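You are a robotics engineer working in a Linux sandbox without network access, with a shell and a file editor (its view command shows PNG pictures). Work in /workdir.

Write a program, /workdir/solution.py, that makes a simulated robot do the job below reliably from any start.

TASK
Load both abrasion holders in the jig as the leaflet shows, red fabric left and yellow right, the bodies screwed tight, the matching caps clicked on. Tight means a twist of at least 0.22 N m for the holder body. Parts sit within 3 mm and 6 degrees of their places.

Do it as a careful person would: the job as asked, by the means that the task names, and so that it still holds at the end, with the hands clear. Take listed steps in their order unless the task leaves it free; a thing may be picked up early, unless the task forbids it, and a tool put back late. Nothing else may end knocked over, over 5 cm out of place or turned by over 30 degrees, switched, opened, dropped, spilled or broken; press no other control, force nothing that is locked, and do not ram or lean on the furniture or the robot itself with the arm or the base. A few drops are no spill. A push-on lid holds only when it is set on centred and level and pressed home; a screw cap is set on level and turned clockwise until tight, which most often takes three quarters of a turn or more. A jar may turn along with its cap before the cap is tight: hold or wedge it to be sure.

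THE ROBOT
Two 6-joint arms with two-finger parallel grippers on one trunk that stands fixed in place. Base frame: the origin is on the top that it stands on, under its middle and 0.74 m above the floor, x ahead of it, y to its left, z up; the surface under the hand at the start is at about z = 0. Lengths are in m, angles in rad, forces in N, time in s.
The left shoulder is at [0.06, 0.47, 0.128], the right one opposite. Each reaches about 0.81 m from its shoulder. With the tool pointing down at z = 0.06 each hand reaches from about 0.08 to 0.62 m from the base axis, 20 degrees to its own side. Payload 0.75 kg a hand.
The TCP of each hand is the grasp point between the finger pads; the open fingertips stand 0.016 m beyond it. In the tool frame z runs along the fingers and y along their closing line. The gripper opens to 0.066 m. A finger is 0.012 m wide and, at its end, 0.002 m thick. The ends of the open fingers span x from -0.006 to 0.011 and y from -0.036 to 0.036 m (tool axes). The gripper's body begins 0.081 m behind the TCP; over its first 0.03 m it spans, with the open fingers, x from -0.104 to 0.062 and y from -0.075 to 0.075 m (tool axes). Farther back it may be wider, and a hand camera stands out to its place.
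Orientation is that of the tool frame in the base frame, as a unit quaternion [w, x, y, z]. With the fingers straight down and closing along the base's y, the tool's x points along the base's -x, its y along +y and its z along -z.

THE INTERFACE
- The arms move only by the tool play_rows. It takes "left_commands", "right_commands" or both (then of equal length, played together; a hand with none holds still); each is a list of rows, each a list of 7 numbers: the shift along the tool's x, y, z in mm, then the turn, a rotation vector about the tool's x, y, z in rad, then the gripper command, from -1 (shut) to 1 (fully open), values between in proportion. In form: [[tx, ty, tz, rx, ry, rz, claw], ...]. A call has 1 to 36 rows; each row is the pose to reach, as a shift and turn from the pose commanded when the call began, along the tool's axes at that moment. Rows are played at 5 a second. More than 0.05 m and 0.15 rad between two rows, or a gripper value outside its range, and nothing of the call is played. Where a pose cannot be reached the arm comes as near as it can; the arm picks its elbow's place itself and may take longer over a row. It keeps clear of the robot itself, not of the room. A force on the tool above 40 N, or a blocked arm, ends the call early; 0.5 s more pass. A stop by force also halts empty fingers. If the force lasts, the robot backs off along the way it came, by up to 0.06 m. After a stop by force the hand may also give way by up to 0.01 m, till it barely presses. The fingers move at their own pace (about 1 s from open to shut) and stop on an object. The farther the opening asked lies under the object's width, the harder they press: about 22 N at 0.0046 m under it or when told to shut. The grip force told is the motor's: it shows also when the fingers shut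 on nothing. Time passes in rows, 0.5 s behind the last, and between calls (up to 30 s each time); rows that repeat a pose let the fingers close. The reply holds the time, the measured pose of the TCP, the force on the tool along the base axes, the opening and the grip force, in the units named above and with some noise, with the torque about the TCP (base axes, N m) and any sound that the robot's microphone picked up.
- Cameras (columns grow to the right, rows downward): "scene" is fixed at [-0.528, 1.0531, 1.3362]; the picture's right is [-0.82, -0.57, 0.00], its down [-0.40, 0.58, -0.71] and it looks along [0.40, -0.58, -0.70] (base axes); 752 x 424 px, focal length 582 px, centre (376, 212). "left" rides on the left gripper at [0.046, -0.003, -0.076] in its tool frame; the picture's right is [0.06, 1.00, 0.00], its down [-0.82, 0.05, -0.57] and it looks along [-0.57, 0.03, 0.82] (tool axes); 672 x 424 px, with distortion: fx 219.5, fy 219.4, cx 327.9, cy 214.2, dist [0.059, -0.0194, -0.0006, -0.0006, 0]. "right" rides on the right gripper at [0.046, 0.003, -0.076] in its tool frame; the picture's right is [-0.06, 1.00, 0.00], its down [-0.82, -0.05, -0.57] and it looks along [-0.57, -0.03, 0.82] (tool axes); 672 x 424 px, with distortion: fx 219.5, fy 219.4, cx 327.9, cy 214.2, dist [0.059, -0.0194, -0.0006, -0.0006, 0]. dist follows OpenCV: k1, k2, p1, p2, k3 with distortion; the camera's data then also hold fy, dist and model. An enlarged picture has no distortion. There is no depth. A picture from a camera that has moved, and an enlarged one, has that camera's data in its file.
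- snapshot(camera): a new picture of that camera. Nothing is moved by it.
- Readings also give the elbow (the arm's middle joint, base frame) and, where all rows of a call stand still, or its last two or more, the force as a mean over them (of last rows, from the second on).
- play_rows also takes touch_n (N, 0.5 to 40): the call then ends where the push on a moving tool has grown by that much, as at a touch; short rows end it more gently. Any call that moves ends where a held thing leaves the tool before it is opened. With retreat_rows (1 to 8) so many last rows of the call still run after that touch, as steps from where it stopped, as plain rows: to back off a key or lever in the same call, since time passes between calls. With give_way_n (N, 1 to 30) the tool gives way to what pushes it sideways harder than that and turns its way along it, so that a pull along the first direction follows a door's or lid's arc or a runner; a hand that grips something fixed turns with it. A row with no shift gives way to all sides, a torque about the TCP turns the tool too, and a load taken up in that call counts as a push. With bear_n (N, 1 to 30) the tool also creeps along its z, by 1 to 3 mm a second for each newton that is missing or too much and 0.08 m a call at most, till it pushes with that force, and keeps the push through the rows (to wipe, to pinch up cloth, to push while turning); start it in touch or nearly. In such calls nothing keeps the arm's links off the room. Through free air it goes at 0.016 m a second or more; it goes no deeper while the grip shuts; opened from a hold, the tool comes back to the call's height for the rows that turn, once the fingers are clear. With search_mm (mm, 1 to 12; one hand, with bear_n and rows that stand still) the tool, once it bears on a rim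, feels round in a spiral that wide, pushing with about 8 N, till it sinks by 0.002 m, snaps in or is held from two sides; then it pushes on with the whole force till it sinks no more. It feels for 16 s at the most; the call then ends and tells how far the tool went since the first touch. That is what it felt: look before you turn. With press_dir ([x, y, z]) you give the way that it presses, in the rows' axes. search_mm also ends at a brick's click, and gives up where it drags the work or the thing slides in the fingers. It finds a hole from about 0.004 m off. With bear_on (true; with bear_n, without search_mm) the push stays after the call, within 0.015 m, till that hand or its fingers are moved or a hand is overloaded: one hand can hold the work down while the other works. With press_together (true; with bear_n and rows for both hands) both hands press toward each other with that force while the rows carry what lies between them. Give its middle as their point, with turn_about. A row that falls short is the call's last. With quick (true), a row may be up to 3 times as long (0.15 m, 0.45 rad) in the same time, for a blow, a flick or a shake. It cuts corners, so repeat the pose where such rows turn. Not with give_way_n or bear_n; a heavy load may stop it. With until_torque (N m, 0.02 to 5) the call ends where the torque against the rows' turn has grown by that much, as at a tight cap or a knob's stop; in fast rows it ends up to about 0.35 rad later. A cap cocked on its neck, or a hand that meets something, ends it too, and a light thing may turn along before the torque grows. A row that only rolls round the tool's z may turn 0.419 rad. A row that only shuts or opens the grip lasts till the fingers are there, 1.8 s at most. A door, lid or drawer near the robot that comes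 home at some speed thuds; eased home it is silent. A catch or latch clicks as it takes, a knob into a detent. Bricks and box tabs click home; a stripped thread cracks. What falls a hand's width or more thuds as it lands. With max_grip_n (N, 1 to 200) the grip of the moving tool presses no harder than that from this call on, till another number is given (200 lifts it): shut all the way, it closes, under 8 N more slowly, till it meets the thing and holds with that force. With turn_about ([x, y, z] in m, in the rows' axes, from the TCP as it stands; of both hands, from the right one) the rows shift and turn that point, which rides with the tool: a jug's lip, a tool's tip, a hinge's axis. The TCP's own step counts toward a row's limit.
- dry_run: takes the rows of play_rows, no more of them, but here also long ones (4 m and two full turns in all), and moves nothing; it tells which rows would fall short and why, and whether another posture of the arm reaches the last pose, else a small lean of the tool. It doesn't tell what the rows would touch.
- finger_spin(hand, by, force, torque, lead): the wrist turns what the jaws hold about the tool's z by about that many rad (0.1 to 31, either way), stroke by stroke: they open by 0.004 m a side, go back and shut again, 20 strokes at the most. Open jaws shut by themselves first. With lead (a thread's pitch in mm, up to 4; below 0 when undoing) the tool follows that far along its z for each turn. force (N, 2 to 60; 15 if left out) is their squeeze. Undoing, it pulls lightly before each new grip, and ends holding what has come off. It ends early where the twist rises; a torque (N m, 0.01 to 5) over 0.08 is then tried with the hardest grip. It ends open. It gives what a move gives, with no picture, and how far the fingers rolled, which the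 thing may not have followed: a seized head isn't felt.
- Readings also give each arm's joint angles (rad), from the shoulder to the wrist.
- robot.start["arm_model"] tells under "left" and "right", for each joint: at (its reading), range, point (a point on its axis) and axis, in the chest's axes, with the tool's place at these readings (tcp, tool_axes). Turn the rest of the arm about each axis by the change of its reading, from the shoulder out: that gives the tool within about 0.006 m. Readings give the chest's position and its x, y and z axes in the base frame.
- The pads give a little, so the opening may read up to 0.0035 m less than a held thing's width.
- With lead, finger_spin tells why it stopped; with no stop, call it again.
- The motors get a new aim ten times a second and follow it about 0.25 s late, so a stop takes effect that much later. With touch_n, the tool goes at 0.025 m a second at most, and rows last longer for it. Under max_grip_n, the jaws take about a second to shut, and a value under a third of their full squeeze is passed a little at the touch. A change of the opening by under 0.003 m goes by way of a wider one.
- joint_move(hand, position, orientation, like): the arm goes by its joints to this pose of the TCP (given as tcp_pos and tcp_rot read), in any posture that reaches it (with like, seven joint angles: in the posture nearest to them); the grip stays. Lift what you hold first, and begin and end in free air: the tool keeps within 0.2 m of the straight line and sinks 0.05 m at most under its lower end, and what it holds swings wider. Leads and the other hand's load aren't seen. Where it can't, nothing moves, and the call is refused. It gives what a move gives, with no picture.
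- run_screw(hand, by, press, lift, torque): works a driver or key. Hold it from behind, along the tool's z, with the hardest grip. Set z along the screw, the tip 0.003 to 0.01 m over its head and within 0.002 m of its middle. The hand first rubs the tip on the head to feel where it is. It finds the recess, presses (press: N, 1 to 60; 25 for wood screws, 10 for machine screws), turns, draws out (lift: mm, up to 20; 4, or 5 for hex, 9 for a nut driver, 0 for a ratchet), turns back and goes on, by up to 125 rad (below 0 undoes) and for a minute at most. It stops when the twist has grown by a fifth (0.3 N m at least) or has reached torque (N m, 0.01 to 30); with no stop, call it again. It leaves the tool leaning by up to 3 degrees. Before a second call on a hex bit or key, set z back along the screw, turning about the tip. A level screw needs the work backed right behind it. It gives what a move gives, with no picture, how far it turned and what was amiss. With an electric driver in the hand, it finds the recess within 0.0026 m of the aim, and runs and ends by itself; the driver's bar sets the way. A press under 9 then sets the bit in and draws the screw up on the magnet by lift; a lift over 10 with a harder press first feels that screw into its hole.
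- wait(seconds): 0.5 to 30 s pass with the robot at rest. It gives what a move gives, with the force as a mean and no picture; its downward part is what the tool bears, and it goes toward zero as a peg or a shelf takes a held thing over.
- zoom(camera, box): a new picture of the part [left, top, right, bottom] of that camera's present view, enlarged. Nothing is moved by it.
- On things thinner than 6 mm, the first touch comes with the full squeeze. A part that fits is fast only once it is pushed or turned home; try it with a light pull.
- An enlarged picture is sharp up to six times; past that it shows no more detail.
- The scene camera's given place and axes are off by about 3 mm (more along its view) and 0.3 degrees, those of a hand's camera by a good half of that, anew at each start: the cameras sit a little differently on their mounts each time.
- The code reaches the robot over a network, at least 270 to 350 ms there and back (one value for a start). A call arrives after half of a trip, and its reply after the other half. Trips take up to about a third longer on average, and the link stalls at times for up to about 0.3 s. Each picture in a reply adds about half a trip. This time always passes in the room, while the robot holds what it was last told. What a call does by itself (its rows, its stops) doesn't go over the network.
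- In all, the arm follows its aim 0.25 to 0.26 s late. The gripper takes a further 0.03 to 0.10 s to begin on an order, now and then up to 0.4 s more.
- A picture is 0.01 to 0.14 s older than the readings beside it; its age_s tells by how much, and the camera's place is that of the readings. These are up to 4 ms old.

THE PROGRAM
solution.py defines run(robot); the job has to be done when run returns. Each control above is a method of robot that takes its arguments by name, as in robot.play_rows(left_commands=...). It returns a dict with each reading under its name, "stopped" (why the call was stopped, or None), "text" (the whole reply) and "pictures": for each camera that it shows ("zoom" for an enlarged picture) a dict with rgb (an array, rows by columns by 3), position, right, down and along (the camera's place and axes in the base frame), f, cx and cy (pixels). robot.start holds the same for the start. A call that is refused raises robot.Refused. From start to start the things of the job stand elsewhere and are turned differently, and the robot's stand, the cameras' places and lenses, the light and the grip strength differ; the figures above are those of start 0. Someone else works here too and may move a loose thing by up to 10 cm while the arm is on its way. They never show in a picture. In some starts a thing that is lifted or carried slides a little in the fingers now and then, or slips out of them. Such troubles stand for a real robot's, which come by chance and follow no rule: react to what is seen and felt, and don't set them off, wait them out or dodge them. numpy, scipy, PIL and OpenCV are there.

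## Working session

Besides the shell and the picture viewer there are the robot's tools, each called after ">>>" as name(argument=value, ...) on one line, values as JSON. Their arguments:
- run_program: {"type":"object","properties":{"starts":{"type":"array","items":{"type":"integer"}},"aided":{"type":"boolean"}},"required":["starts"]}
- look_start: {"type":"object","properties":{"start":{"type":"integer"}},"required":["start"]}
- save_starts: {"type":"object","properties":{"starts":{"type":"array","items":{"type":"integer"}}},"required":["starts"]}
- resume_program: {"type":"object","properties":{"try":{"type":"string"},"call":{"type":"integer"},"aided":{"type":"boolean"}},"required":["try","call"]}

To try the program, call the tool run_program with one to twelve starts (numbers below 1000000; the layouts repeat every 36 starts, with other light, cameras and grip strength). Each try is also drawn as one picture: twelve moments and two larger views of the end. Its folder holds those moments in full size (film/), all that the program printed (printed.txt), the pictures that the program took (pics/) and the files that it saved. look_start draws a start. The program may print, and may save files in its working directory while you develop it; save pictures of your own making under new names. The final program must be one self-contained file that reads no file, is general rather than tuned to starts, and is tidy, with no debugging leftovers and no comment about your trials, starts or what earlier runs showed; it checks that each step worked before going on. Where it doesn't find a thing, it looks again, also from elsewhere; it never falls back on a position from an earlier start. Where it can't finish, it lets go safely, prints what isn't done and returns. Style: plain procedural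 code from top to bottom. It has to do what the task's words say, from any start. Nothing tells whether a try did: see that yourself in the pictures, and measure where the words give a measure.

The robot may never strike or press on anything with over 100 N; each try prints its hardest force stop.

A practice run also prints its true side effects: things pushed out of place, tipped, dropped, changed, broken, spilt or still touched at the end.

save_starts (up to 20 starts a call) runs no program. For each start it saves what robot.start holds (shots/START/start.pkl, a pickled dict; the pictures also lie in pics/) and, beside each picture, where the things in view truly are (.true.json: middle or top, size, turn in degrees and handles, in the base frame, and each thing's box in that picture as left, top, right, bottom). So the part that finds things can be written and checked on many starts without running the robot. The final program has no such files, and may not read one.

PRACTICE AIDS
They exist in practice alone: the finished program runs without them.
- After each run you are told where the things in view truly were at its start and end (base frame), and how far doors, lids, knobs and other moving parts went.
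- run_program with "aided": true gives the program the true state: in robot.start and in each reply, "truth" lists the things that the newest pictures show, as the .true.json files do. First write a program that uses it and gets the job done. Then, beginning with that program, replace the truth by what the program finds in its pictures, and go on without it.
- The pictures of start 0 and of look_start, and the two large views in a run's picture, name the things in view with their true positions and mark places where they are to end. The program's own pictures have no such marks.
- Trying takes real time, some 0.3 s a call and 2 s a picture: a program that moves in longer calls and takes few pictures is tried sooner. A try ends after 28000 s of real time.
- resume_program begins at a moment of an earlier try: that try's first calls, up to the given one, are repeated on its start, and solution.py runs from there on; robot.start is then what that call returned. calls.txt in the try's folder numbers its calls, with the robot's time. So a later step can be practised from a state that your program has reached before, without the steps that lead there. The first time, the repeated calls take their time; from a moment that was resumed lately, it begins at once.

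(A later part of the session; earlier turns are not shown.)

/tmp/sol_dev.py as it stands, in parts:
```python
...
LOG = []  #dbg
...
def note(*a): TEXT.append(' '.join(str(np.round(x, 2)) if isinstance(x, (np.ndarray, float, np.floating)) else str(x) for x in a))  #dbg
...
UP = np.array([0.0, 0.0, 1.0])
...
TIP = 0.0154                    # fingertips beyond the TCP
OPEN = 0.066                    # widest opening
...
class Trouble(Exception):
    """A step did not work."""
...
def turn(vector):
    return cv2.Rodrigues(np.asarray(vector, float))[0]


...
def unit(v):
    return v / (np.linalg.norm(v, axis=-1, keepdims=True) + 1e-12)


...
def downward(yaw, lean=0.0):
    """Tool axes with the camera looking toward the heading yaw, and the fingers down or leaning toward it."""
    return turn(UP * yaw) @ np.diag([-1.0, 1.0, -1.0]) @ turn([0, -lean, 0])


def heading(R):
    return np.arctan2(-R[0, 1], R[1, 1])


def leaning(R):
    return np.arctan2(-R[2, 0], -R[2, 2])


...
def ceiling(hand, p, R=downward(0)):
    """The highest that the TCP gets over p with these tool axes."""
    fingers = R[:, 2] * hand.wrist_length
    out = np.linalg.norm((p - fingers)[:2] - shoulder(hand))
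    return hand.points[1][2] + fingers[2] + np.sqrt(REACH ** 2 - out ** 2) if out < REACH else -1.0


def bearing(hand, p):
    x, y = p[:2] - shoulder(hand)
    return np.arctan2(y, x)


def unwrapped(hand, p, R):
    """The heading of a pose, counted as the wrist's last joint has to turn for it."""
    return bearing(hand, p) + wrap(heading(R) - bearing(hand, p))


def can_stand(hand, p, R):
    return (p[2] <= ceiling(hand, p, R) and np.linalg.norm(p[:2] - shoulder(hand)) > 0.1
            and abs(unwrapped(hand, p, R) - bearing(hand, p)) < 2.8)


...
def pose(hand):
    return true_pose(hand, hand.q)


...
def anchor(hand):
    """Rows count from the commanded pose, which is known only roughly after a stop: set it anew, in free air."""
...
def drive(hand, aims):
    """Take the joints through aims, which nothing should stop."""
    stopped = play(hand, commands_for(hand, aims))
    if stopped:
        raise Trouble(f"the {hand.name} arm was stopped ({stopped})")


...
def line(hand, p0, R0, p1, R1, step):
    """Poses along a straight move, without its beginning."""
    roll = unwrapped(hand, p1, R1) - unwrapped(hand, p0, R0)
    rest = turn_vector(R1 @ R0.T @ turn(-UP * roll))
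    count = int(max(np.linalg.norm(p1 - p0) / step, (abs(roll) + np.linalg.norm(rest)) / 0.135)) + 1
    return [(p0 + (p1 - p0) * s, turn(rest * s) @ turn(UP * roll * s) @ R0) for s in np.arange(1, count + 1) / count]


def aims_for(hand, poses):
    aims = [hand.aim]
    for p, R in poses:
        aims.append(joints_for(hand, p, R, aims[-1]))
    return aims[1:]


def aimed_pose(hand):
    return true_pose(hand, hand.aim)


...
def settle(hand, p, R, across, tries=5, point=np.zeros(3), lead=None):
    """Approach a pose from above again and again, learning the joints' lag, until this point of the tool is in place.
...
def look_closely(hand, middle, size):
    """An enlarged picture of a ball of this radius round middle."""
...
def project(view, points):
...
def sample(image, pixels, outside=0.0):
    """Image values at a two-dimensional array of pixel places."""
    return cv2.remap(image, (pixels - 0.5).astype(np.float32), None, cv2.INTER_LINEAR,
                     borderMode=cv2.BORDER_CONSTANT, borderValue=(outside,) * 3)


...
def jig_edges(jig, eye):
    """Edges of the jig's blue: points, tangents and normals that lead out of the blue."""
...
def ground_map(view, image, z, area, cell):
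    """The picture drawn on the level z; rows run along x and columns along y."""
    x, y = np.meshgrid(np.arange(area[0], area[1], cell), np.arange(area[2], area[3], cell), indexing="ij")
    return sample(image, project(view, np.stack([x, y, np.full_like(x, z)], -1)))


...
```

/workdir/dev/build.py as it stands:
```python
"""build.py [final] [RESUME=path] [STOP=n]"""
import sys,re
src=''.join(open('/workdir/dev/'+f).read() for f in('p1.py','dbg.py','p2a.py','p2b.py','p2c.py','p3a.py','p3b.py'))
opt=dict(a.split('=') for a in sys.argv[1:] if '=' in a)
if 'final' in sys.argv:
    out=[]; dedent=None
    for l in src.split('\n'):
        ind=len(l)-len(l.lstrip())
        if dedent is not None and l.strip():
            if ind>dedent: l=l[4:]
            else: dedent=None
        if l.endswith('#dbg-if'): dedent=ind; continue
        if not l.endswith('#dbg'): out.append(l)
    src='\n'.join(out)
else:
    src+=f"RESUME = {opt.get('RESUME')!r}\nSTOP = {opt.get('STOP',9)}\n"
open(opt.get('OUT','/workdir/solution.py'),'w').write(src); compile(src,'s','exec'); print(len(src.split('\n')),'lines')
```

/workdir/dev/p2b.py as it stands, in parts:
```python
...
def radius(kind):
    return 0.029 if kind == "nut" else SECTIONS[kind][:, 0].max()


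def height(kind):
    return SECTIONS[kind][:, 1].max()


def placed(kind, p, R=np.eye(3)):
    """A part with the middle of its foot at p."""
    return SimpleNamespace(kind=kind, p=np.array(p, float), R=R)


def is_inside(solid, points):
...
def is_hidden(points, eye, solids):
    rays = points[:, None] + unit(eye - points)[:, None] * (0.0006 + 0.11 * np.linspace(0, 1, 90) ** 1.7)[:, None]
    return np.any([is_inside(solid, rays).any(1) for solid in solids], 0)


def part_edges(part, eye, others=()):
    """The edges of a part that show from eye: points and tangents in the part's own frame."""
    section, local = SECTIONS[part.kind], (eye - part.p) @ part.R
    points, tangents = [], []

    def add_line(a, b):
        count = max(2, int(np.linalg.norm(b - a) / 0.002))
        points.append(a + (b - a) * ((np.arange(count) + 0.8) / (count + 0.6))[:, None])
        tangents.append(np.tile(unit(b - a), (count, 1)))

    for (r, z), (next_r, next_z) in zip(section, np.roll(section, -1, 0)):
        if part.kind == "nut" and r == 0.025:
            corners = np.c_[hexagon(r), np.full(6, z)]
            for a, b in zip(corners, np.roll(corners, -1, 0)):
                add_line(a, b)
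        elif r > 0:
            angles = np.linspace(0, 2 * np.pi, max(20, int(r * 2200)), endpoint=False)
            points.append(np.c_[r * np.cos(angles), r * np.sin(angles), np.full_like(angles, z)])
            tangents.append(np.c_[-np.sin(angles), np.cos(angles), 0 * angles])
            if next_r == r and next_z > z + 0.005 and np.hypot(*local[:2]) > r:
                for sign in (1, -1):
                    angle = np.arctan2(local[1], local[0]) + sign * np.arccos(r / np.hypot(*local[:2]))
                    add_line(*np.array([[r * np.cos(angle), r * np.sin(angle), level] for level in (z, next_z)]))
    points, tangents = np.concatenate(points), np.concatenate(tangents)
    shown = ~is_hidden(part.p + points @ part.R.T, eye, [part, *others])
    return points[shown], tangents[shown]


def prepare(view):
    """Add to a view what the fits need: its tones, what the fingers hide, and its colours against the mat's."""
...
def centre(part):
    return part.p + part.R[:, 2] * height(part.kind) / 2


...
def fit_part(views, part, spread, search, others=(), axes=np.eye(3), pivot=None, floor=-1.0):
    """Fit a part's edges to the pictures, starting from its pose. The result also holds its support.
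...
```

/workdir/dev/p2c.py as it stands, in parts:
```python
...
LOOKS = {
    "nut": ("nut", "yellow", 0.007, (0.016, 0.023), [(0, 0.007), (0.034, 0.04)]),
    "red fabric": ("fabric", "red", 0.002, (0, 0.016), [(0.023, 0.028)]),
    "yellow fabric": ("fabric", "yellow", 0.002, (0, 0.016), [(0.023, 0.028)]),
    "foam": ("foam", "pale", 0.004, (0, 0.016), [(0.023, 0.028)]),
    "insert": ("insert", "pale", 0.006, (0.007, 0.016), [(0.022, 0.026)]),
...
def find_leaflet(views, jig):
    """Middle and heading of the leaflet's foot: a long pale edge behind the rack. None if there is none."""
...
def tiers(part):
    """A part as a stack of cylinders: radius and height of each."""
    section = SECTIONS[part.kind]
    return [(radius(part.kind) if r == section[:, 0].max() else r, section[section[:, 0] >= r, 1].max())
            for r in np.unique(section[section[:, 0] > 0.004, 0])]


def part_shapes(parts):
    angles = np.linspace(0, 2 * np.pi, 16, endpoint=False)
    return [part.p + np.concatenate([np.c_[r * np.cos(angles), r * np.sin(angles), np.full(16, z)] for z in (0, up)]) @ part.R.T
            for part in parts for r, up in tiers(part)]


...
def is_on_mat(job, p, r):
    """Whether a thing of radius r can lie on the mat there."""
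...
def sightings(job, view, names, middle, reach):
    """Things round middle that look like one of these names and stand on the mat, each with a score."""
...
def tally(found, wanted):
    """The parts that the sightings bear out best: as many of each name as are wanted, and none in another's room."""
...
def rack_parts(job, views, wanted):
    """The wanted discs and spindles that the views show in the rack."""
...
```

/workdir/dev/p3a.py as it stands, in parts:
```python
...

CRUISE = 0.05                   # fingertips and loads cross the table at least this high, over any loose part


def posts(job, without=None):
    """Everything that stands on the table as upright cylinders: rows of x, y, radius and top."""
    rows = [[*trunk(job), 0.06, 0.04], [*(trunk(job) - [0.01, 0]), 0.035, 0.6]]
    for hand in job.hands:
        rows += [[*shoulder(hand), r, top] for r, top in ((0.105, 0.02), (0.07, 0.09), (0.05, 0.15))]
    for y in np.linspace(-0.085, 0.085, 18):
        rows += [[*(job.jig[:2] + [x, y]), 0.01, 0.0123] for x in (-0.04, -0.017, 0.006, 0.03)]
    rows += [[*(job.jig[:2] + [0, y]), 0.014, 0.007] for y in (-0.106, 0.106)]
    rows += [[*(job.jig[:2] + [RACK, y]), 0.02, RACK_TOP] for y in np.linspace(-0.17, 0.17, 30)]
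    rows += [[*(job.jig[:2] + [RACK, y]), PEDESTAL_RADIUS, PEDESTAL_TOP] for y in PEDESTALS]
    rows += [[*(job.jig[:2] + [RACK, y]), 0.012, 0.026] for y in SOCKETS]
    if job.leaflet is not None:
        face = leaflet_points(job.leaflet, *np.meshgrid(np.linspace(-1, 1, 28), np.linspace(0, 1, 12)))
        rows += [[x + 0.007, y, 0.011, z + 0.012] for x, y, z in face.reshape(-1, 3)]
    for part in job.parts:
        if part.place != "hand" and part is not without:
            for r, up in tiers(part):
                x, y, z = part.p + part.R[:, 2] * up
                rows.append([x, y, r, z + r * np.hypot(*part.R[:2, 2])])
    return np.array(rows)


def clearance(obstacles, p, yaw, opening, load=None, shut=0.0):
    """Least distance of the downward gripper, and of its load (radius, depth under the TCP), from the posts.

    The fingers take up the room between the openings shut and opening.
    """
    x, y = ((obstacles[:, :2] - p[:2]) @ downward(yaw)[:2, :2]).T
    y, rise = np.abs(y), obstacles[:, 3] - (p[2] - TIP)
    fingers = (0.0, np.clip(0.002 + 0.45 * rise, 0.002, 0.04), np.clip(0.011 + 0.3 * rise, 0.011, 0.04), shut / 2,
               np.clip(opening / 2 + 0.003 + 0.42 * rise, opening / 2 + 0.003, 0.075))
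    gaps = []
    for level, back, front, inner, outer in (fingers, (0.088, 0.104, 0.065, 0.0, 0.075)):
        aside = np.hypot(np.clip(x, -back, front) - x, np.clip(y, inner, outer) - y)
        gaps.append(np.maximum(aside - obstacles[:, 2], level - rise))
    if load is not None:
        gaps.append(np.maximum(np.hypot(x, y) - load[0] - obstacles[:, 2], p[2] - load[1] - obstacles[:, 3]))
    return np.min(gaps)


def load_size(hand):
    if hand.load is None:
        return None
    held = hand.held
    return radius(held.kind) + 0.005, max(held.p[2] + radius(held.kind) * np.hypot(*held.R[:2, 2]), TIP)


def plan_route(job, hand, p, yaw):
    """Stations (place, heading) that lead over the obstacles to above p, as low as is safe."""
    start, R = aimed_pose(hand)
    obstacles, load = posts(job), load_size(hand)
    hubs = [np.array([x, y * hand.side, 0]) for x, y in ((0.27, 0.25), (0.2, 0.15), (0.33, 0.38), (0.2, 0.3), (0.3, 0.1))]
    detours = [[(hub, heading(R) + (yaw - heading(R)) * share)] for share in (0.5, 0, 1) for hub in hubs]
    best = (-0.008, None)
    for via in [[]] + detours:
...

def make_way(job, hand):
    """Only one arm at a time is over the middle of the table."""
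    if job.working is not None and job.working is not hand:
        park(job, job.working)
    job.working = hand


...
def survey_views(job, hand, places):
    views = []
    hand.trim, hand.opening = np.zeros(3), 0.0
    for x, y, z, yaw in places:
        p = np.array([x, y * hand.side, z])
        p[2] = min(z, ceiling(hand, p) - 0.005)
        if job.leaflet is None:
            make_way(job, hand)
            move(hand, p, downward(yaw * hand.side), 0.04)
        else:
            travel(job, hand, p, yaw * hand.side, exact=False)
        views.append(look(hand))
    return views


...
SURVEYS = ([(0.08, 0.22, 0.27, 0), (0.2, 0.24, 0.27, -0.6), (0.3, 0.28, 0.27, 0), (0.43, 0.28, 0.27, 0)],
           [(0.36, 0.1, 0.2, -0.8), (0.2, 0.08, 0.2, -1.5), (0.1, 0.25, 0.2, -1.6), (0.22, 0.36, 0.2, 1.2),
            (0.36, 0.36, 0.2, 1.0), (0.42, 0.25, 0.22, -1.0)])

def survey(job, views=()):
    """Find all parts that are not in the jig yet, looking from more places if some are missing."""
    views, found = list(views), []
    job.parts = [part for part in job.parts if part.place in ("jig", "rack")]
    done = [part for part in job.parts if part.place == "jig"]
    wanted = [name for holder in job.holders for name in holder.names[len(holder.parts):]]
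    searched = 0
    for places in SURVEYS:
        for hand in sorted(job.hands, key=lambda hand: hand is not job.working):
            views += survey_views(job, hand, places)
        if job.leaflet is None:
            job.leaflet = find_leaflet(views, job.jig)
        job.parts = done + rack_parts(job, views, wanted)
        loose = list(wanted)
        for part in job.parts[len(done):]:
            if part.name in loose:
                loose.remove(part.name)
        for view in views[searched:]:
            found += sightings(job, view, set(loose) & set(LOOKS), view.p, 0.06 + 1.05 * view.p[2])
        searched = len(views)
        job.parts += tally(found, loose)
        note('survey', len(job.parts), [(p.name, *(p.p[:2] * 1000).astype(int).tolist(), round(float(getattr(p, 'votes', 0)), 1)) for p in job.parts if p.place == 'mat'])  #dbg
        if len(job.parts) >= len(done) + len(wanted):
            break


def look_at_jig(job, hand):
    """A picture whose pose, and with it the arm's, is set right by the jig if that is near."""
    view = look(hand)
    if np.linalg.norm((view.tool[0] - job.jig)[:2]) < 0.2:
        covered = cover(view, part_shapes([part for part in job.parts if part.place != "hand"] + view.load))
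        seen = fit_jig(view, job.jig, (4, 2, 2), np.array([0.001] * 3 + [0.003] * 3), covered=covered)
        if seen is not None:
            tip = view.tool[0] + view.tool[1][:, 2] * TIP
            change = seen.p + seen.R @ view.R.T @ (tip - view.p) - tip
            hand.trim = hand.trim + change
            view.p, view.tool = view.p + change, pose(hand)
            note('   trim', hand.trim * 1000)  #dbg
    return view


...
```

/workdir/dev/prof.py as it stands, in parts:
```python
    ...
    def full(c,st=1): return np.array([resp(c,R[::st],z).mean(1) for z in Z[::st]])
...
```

```bash
cd /workdir/dev; cat > p2d.py <<'EOF'


# ---------------------------------------------------------------- finding a part that has fallen

CELL = 0.0025                   # of the grid on which a fallen part is searched


def colour_of(part):
    return LOOKS[part.name][1] if part.name in LOOKS else "pale"


def axes_toward(axis):
    """A part's axes when its own points along axis."""
    about = np.cross(UP, axis)
    return turn((unit(about) if np.linalg.norm(about) > 1e-6 else np.array([1.0, 0, 0])) * np.arccos(np.clip(axis[2], -1, 1)))


def attitudes(kind):
    """Axes of a part for all the ways it may have come to lie."""
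    step = min(0.0048 / max(radius(kind), height(kind) / 2), np.pi / 10)
    tilts = np.linspace(0, np.pi / 2, int(np.pi / 2 / step) + 2)
    if kind == "spindle":
        tilts = np.r_[0, tilts[tilts > 0.7], np.pi - tilts[tilts > 0.9]]
    elif kind not in ("fabric", "foam", "weight"):
        tilts = np.r_[tilts, np.pi - tilts[:-1]]
    return [axes_toward([np.sin(tilt) * np.cos(way), np.sin(tilt) * np.sin(way), np.cos(tilt)]) for tilt in tilts
            for way in np.linspace(0, 2 * np.pi, int(2 * np.pi * np.sin(tilt) / step) + 1, endpoint=False)]


def material(kind):
    """Some points well inside a part, in its own frame."""
    cloud = np.random.default_rng(0).uniform([-1, -1, 0], 1, (400, 3)) * [radius(kind), radius(kind), height(kind)]
    return cloud[is_inside(placed(kind, np.zeros(3)), cloud[None])[0]][:16]


def known_edges(job, view, others):
    """Where the view shows edges of the jig and of the other parts."""
    points, tangents = jig_edges(job.jig, view.p)[:2]
    ends = [np.stack([points - 0.0025 * tangents, points + 0.0025 * tangents], 1)]
    for other in others:
        points, tangents = part_edges(other, view.p, [each for each in others if each is not other and each.place == "jig"])
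        ends.append(other.p + np.stack([points - 0.0015 * tangents, points + 0.0015 * tangents], 1) @ other.R.T)
    lines = np.clip(project(view, np.concatenate(ends)), -9000, 9000).astype(np.int32)
    return cv2.polylines(np.zeros(view.rgb.shape[:2], np.float32), list(lines), False, 1, int(3 * view.focus[0] / 219))


def evidence(job, view, colour, others, xs, ys, zs):
    """How strongly, from 0 to 5, the view shows new edges of eight directions, and the colour, at each place of a grid."""
    prepare(view)
    eye, pixel = view.p, 0.001
    scales = np.minimum(eye[2] / np.maximum(eye[2] - zs, 0.01), 2.5)[:, None]
    rows, columns = eye[0] + (xs - eye[0]) * scales, eye[1] + (ys - eye[1]) * scales
    area = (rows.min(), rows.max() + 2 * pixel, columns.min(), columns.max() + 2 * pixel)
    tones, shown, new, tint = (ground_map(view, image, 0, area, pixel) for image in (
        view.tones, 1 - view.hidden, 1 - known_edges(job, view, others), view.colours[colour]))
    shown = cv2.erode(shown, np.ones((5, 5))) > 0.9
    along_x, along_y = (cv2.Sobel(tones, -1, *order) / 8 for order in ((0, 1), (1, 0)))
    total = (along_x ** 2 + along_y ** 2).sum(2) + 1e-9
    strength = np.clip(np.sqrt(total) / 0.07 - 0.2, 0, 1) * np.maximum(new, 0.3)
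    maps = []
    for angle in np.arange(8) * np.pi / 8:
        across = ((along_y * np.cos(angle) - along_x * np.sin(angle)) ** 2).sum(2) / total
        maps.append(cv2.dilate((strength * across ** 3).astype(np.float32), np.ones((4, 4))))
    maps = np.rint(5 * np.where(shown, maps + [tint], 0.35)).astype(np.uint8)
    rows, columns = ((rows - area[0]) / pixel).astype(int), ((columns - area[2]) / pixel).astype(int)
    return np.ascontiguousarray(maps[:, rows[:, :, None], columns[:, None, :]])


def rough_poses(job, views, part, others, obstacles, middle, reach):
    """Poses round middle at which the part's edges and colour show, the best first."""
    kind = part.kind
    size = np.hypot(radius(kind), height(kind) / 2)
    count, rim = 2 * int(reach / CELL) + 1, int(size / CELL) + 2
    xs, ys = (middle[i] + (np.arange(count + 2 * rim) - count // 2 - rim) * CELL for i in (0, 1))
    ground = np.zeros((count, count), np.float32)
    for x, y, r, top in obstacles[np.argsort(obstacles[:, 3])]:
        if top < 0.14:
            cv2.circle(ground, (int((y - ys[rim]) / CELL), int((x - xs[rim]) / CELL)), int((r + size) / CELL) + 1,
                       min(top, 0.135 if kind == "cap" else 0.06), -1)
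    lifts = np.arange(int(ground.max() / CELL) + 2) * CELL
    carried = lifts[:, None, None] <= ground + CELL
    zs = np.arange(len(lifts) + 2 * rim) * CELL
    volumes = [evidence(job, view, colour_of(part), others, xs, ys, zs) for view in views]
    inner, poses = material(kind), []
    for R in attitudes(kind):
        lying = placed(kind, -R[:, 2] * height(kind) / 2, R)
        lying.p[2] -= np.concatenate(part_shapes([lying]))[:, 2].min()
        score = 0.0
        for view, volume in zip(views, volumes):
            eye = view.p - np.r_[middle[:2], 0]
            points, tangents = part_edges(lying, eye, count=32)
            points, tangents = lying.p + points @ R.T, tangents @ R.T
            tangents = tangents - (eye - points) * (tangents[:, 2] / (eye - points)[:, 2])[:, None]
            channels = np.rint(np.arctan2(tangents[:, 1], tangents[:, 0]) * 8 / np.pi).astype(int) % 8
            channels = np.r_[channels, np.full(len(inner), 8)]
            cells = np.rint(np.r_[points, lying.p + inner @ R.T] / CELL).astype(int) + [rim, rim, 0]
            votes = np.zeros(carried.shape, np.uint8)
            for channel, (i, j, k) in zip(channels, np.maximum(cells, 0)):
                votes += volume[channel, k:k + len(lifts), i:i + count, j:j + count]
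            score = score + votes * np.float32(0.2 / len(channels) / len(views))
        k, i, j = np.unravel_index((score * carried).argmax(), carried.shape)
        poses.append(placed(kind, lying.p + [xs[rim + i], ys[rim + j], lifts[k]], R))
        poses[-1].score = score[k, i, j]
    return sorted(poses, key=lambda pose: -pose.score)


def spot_part(job, views, part, obstacles, middle, reach):
    """The likeliest pose of a part that lies anyhow round middle, with a score."""
    others = [other for other in job.parts if other is not part and other.place != "lost"
              and np.linalg.norm((other.p - middle)[:2]) < 1.5 * reach + 0.08]
    inner, tried, fits = material(part.kind), [], []
    for rough in rough_poses(job, views, part, others, obstacles, middle, reach):
        alike = [pose for pose in tried if np.linalg.norm(centre(pose) - centre(rough)) < 0.01
                 and pose.R[:, 2] @ rough.R[:, 2] > 0.5]
        if len(alike) >= 3 or any(is_inside(other, (rough.p + inner @ rough.R.T)[None]).mean() > 0.5 for other in others):
            continue
        tried.append(rough)
        near = [other for other in others if np.linalg.norm((other.p - centre(rough))[:2]) < 0.08]
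        seen = fit_part(views, rough, np.array([0.003] * 3 + [0.15] * 3), 0.003, near)
        seen = fit_part(views, seen, np.array([0.002] * 3 + [0.08] * 3), 0.0015, near)
        points = (seen.p + inner @ seen.R.T)[None]
        likeness = np.mean([sample(view.colours[colour_of(part)], project(view, points)) for view in views])
        overlap = max([is_inside(other, points).mean() for other in near] + [(points[..., 2] < -0.001).mean()])
        seen.score = seen.support + 0.3 * (likeness - 1) - overlap
        seen.rough, seen.likeness = rough.score, likeness  #dbg
        fits.append(seen)
        if len(fits) == 14:
            break
    for f in sorted(fits, key=lambda f: -f.score)[:3]: note('   spot', [v.index for v in views], part.name, centre(f) * 1000, f.R[:, 2], 'score', f.score, f.support, f.likeness, f.rough, fits.index(f))  #dbg
    return max(fits, key=lambda seen: seen.score, default=None)
EOF
python - <<'EOF'
def sub(s,a,b):
    assert s.count(a)==1,(a,s.count(a))
    return s.replace(a,b)
s=open('p2b.py').read()
s=sub(s,'''def part_edges(part, eye, others=()):
    """The edges of a part that show from eye: points and tangents in the part's own frame."""''','''def part_edges(part, eye, others=(), count=None):
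    """The edges of a part that show from eye: points, at most count of them, and tangents in the part's own frame."""''')
s=sub(s,'''    shown = ~is_hidden(part.p + points @ part.R.T, eye, [part, *others])
    return points[shown], tangents[shown]
''','''    if count is not None:
        some = np.linspace(0, len(points) - 1, 2 * count).astype(int)
        points, tangents = points[some], tangents[some]
    shown = np.flatnonzero(~is_hidden(part.p + points @ part.R.T, eye, [part, *others]))
    if count is not None and len(shown) > count:
        shown = shown[np.linspace(0, len(shown) - 1, count).astype(int)]
    return points[shown], tangents[shown]
''')
open('p2b.py','w').write(s)

s=open('p3a.py').read()
i=s.index('    for part in job.parts:\n        if part.place != "hand" and part is not without'); j=s.index('def make_way')
s=s[:i]+'''    for part in job.parts:
        if part.place != "hand" and part is not without:
            slant = np.hypot(*part.R[:2, 2])
            for r, up in tiers(part):
                for along in np.linspace(up, 0, 1 + int(up * slant / 0.005)):
                    x, y, z = part.p + part.R[:, 2] * along
                    rows.append([x, y, r, z + r * slant])
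    return np.array(rows)


def corners(part):
    return np.concatenate(part_shapes([part]))


def in_world(held, p, R):
    return placed(held.kind, p + R @ held.p, R @ held.R)


def clearance(obstacles, p, R, opening, held=None, shut=0.0):
    """Least distance of the gripper, and of what it holds, from the posts and the table.

    The fingers take up the room between the openings shut and opening.
    """
    low, high = SLICES[:-1, None], SLICES[1:, None]
    fingers, body = high < 0.09, high < 0.18
    back = np.where(fingers, np.minimum(0.002 + 0.45 * high, 0.04), np.where(body, 0.104, 0.05))
    front = np.where(fingers, np.minimum(0.011 + 0.3 * high, 0.04), np.where(body, 0.065, 0.05))
    outer = np.where(fingers, np.minimum(opening / 2 + 0.003 + 0.42 * high, 0.075), np.where(body, 0.075, 0.05))
    strips = (front + back) * np.linspace(0, 1, 5) - back
    x = np.stack([strips[:, :-1], strips[:, 1:]] * 2)
    behind = np.stack([low, low, high, high]) - TIP
    cos, sin = np.cos(leaning(R)), np.sin(leaning(R))
    along, level = x * cos + behind * sin, p[2] + (behind * cos - x * sin).min(0)
    obstacles = obstacles[(np.abs(obstacles[:, :2] - p[:2]).max(1) < 0.3) | (obstacles[:, 3] > 0.5)]
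    u, v = ((obstacles[:, :2] - p[:2]) @ downward(heading(R))[:2, :2]).T[..., None, None]
    aside = np.hypot(np.clip(u, along.min(0), along.max(0)) - u, np.clip(abs(v), fingers * shut / 2, outer) - abs(v))
    gap = min(np.maximum(aside - obstacles[:, 2, None, None], level - obstacles[:, 3, None, None]).min(), level[6:].min())
    if held is not None:
        load = corners(in_world(held, p, R))
        middle = (load.max(0) + load.min(0))[:2] / 2
        aside = np.linalg.norm(obstacles[:, :2] - middle, axis=1) - np.linalg.norm(load[:, :2] - middle, axis=1).max()
        gap = min(gap, np.maximum(aside - obstacles[:, 2] - 0.005, load[:, 2].min() - obstacles[:, 3]).min())
    return gap


def cruising_level(hand):
    return CRUISE + max(TIP, corners(hand.held)[:, 2].max() if hand.load else 0)


def plan_route(job, hand, p, R):
    """Poses that lead over the obstacles to above p, as low as is safe. The tool leans only at the ends."""
    start, axes = aimed_pose(hand)
    first, last = unwrapped(hand, start, axes), unwrapped(hand, p, R)
    obstacles, held = posts(job), hand.held if hand.load else None
    setting_out, arriving = ([(at, downward(yaw, lean * share)) for share in np.linspace(1, 0, int(abs(lean) / 0.13) + 2)[:-1]]
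                             for at, yaw, lean in ((start, first, leaning(axes)), (p, last, leaning(R))))
    hubs = [np.array([x, y * hand.side, 0]) for x, y in ((0.27, 0.25), (0.2, 0.15), (0.33, 0.38), (0.2, 0.3), (0.3, 0.1))]
    detours = [[(hub, first + (last - first) * share)] for share in (0.5, 0, 1) for hub in hubs]
    best = (-0.008, None)
    for via in [[]] + detours:
        bends = [(start, first), *via, (p, last)]
        crossing = [(a + (b - a) * s, u + (v - u) * s) for (a, u), (b, v) in zip(bends, bends[1:])
                    for s in np.linspace(0, 1, int(max(np.linalg.norm((b - a)[:2]) / 0.027, abs(v - u) / 0.125)) + 2)]
        if not all(can_stand(hand, at * [1, 1, 0], downward(u)) and abs(u - bearing(hand, at)) < 2.9 for at, u in crossing[1:]):
            continue
        stations = setting_out + [(at, downward(u)) for at, u in crossing] + arriving[::-1]
        margins = [min(0.006 + 0.3 * min(np.linalg.norm((at - end)[:2]) for end in (start, p)), 0.022) for at, _ in stations]
        for level in np.arange(max(min(start[2], p[2]), cruising_level(hand)), 0.28, 0.01):
            route = [(np.r_[at[:2], min(level, ceiling(hand, at, axes) + 0.003)], axes) for at, axes in stations]
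            spare = min(clearance(obstacles, *station, hand.opening, held) - margin for station, margin in zip(route, margins))
            if spare >= 0:
                return route
            if spare > best[0] + 0.001:
                best = (spare, route)
    note('   tight route', best[0] * 1000)  #dbg
    if best[1] is None:
        raise Trouble(f"the {hand.name} arm finds no free way")
    return best[1]


def travel(job, hand, p, R, exact=True):
    """Rise, cross over the obstacles and come down to p."""
    make_way(job, hand)
    anchor(hand)
    route = plan_route(job, hand, p, R)
    poses = [aimed_pose(hand)]
    for i, (at, axes) in enumerate(route):
        # What is higher than the route at either end sinks to it, or rises from it, on a slope.
        high = max(poses[0][0][2] - 0.015 * i, p[2] - 0.015 * (len(route) - 1 - i))
        at = np.r_[at[:2], max(at[2], min(high, ceiling(hand, at, axes)))]
        poses += line(hand, *poses[-1], at, axes, 0.018 if i == 0 else 0.04)
    poses += line(hand, *poses[-1], p + UP * 0.008 * (poses[-1][0][2] > p[2] + 0.008), R, 0.025)
    aims = aims_for(hand, poses[1:])
    if exact:
        settle(hand, p, R, 0.003, 3, lead=aims)
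    else:
        drive(hand, aims + aims[-1:] * 2)


def park(job, hand):
    hand.trim, job.working = np.zeros(3), hand
    travel(job, hand, np.array([0.27, 0.42 * hand.side, 0.17]), downward(-0.3 * hand.side), exact=False)
    job.working = None


'''+s[j:]
s=sub(s,'''over any loose part
''','''over any loose part
# Distances from the fingertips at which the gripper is cut into slices: fingers, body, wrist.
SLICES = np.array([0, 3, 6, 10, 15, 21, 28, 36, 46, 58, 72, 88, 110, 135, 170, 260]) / 1000
''')
s=sub(s,"travel(job, hand, p, yaw * hand.side, exact=False)","travel(job, hand, p, downward(yaw * hand.side), exact=False)")
i=s.index('def survey(job'); j=s.index('def look_at_jig')
s=s[:i]+'''def survey(job, views=()):
    """Find all parts that are not in the jig yet, looking from more places if some are missing."""
    views, found, searched = list(views), [], 0
    before = [part for part in job.parts if part.place not in ("jig", "loose")]
    known = [part for part in job.parts if part.place in ("jig", "loose")]
    wanted = without([name for holder in job.holders for name in holder.names], known)
    for places in SURVEYS:
        for hand in sorted(job.hands, key=lambda hand: hand is not job.working):
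            views += survey_views(job, hand, places)
        if job.leaflet is None:
            job.leaflet = find_leaflet(views, job.jig)
        job.parts = known + rack_parts(job, views, wanted)
        loose = without(wanted, job.parts[len(known):])
        for view in views[searched:]:
            found += sightings(job, view, set(loose) & set(LOOKS), view.p, 0.06 + 1.05 * view.p[2])
        searched = len(views)
        job.parts += tally(found, loose)
        note('survey', len(job.parts), [(p.name, *(p.p[:2] * 1000).astype(int).tolist(), round(float(getattr(p, 'votes', 0)), 1)) for p in job.parts if p.place == 'mat'])  #dbg
        missing = without(wanted, job.parts[len(known):])
        if not missing:
            return
    for name in missing:
        search_table(job, views, name, before)


def without(names, parts):
    names = list(names)
    for part in parts:
        if part.name in names:
            names.remove(part.name)
    return names


def search_table(job, views, name, before):
    """Search the views for a part that neither stands on the mat nor lies in the rack, first where one has gone."""
    part = placed(LOOKS[name][0] if name in LOOKS else name, np.zeros(3))
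    part.name, part.place = name, "lost"
    gone = [old.p for old in before if old.name == name
            and all(np.linalg.norm(old.p - new.p) > 0.01 for new in job.parts if new.name == name)]
    tiles = [np.array([x, y, 0.0]) for x in (0.06, 0.26, 0.46) for y in np.linspace(-0.5, 0.5, 6)]
    for middle in gone + sorted(tiles, key=lambda tile: np.linalg.norm(tile - (gone + [job.jig])[0])):
        nearest = sorted(views, key=lambda view: np.linalg.norm((view.p + 0.25 * view.p[2] * view.R[:, 2] - middle)[:2]))
        seen = spot_part(job, nearest[:3], part, posts(job), middle, 0.11)
        if seen and seen.score > 0.4 and look_into(job, part, seen):
            job.parts.append(part)
            return


def views_of(job, spot, level, size=None):
    """Pictures of a spot from three sides, from this level or as low as is safe; enlarged if its size is given."""
    hand = max(job.hands, key=lambda hand: min(ceiling(hand, spot), 0.2) + 0.03 * (hand is job.working))
    make_way(job, hand)
    views, obstacles = [], posts(job)
    for aside in (-1.1, 0.0, 1.1):
        R = downward(bearing(hand, spot) + aside)
        x, y = (spot + R[:, 0] * (0.02 if size else 0.035))[:2]
        highest = ceiling(hand, np.array([x, y, 0]))
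        places = [np.array([x, y, z]) for z in np.arange(min(level, highest - 0.005), highest, 0.01) if z > CRUISE + TIP]
        places = [p for p in places if can_stand(hand, p, R) and clearance(obstacles, p, R, OPEN) > 0.02]
        if places:
            hand.trim, hand.opening = np.zeros(3), OPEN if size else 0.0
            travel(job, hand, places[0], R, exact=False)
            view = look_at_jig(job, hand)
            views.append(look_closely(hand, spot, size) if size else view)
    LOG.append(dict(kind='find', views=[v.index for v in views], spot=spot, size=size, job=pickle.dumps(SimpleNamespace(jig=job.jig, parts=job.parts, obstacles=obstacles))))  #dbg
    return views


def look_into(job, part, seen):
    """Look closely at what may be the part; if it is, take over its pose. Returns whether it is."""
    part.p, part.R = seen.p, seen.R
    middle = centre(seen)
    views = views_of(job, middle, middle[2] + 0.06, 0.012 + max(radius(part.kind), height(part.kind) / 2))
    seen = spot_part(job, views, part, posts(job, part), middle, 0.012) if views else None
    if seen is None or seen.score < 0.4:
        return False
    part.p, part.R, part.place = seen.p, seen.R, "loose"
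    if part.kind in ("fabric", "foam", "weight") and seen.R[2, 2] < 0:
        part.p, part.R = seen.p + seen.R[:, 2] * height(part.kind), seen.R * [1, -1, -1]
    if part.name in LOOKS and part.R[2, 2] > 0.995 and part.p[2] < 0.003 and is_on_mat(job, part.p, radius(part.kind)):
        part.p[2], part.R, part.place = 0.0, turn(UP * np.arctan2(part.R[1, 0], part.R[0, 0])), "mat"
    note('found', part.name, part.place, centre(part) * 1000, part.R[:, 2], [(t['centre'], t['tilt']) for t in getattr(job.hands[0].robot, 'truth', []) if part.kind in t['name'] and np.hypot(*(np.array(t['centre'][:2]) - part.p[:2])) < 0.15])  #dbg
    return True


def find_again(job, part):
    """Search for a part round where it was last. Returns whether it was found."""
    middle = centre(part)
    views = views_of(job, middle, 0.15)
    seen = spot_part(job, views, part, posts(job, part), middle, 0.12) if views else None
    return seen is not None and seen.score > 0.3 and look_into(job, part, seen)


'''+s[j:]
s=sub(s,'''[part for part in job.parts if part.place != "hand"] + view.load''','''[part for part in job.parts if part.place not in ("hand", "lost")] + view.load''')
open('p3a.py','w').write(s)
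s=open('build.py').read().replace("'p2c.py',","'p2c.py','p2d.py',"); open('build.py','w').write(s)
EOF
```

```text
(no output)
```

```bash
cd /workdir; ls dev; wc -l dev/*.py
```

```text
G.npy
base0.py
build.py
bundle.py
cal1.py
cal2.py
cal3.py
cal4.py
dbg.py
e1.py
e2.py
e3.py
e4.py
e5.py
e5run.py
e6.py
e6run.py
e7.py
e7run.py
e8run.py
fing.py
fing2.py
held.pkl
kin0.py
lay.py
ld.py
mkheld.py
off.py
old1
p1.py
p2a.py
p2b.py
p2c.py
p2d.py
p3a.py
p3b.py
prof.py
secfit.py
show.py
t1.py
t10.py
t11.py
t12.py
t2.py
t3.py
t4.py
t5.py
t6.py
t7.py
t8.py
t9.py
v1.py
views.pkl
views2.pkl
vis0.py
x1.py
    36 dev/base0.py
    17 dev/build.py
    38 dev/bundle.py
    46 dev/cal1.py
    12 dev/cal2.py
    20 dev/cal3.py
    35 dev/cal4.py
    18 dev/dbg.py
    22 dev/e1.py
    31 dev/e2.py
    23 dev/e3.py
    38 dev/e4.py
    23 dev/e5.py
    17 dev/e5run.py
     7 dev/e6.py
    27 dev/e6run.py
     7 dev/e7.py
    29 dev/e7run.py
    27 dev/e8run.py
    42 dev/fing.py
    39 dev/fing2.py
    29 dev/kin0.py
    24 dev/lay.py
    10 dev/ld.py
    34 dev/mkheld.py
    27 dev/off.py
   309 dev/p1.py
   278 dev/p2a.py
   213 dev/p2b.py
   216 dev/p2c.py
   130 dev/p2d.py
   315 dev/p3a.py
   494 dev/p3b.py
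    28 dev/prof.py
    35 dev/secfit.py
    21 dev/show.py
    16 dev/t1.py
     9 dev/t10.py
    16 dev/t11.py
    25 dev/t12.py
     6 dev/t2.py
    13 dev/t3.py
    15 dev/t4.py
    23 dev/t5.py
    11 dev/t6.py
    25 dev/t7.py
    25 dev/t8.py
    14 dev/t9.py
    12 dev/v1.py
    59 dev/vis0.py
    28 dev/x1.py
  3014 total
```

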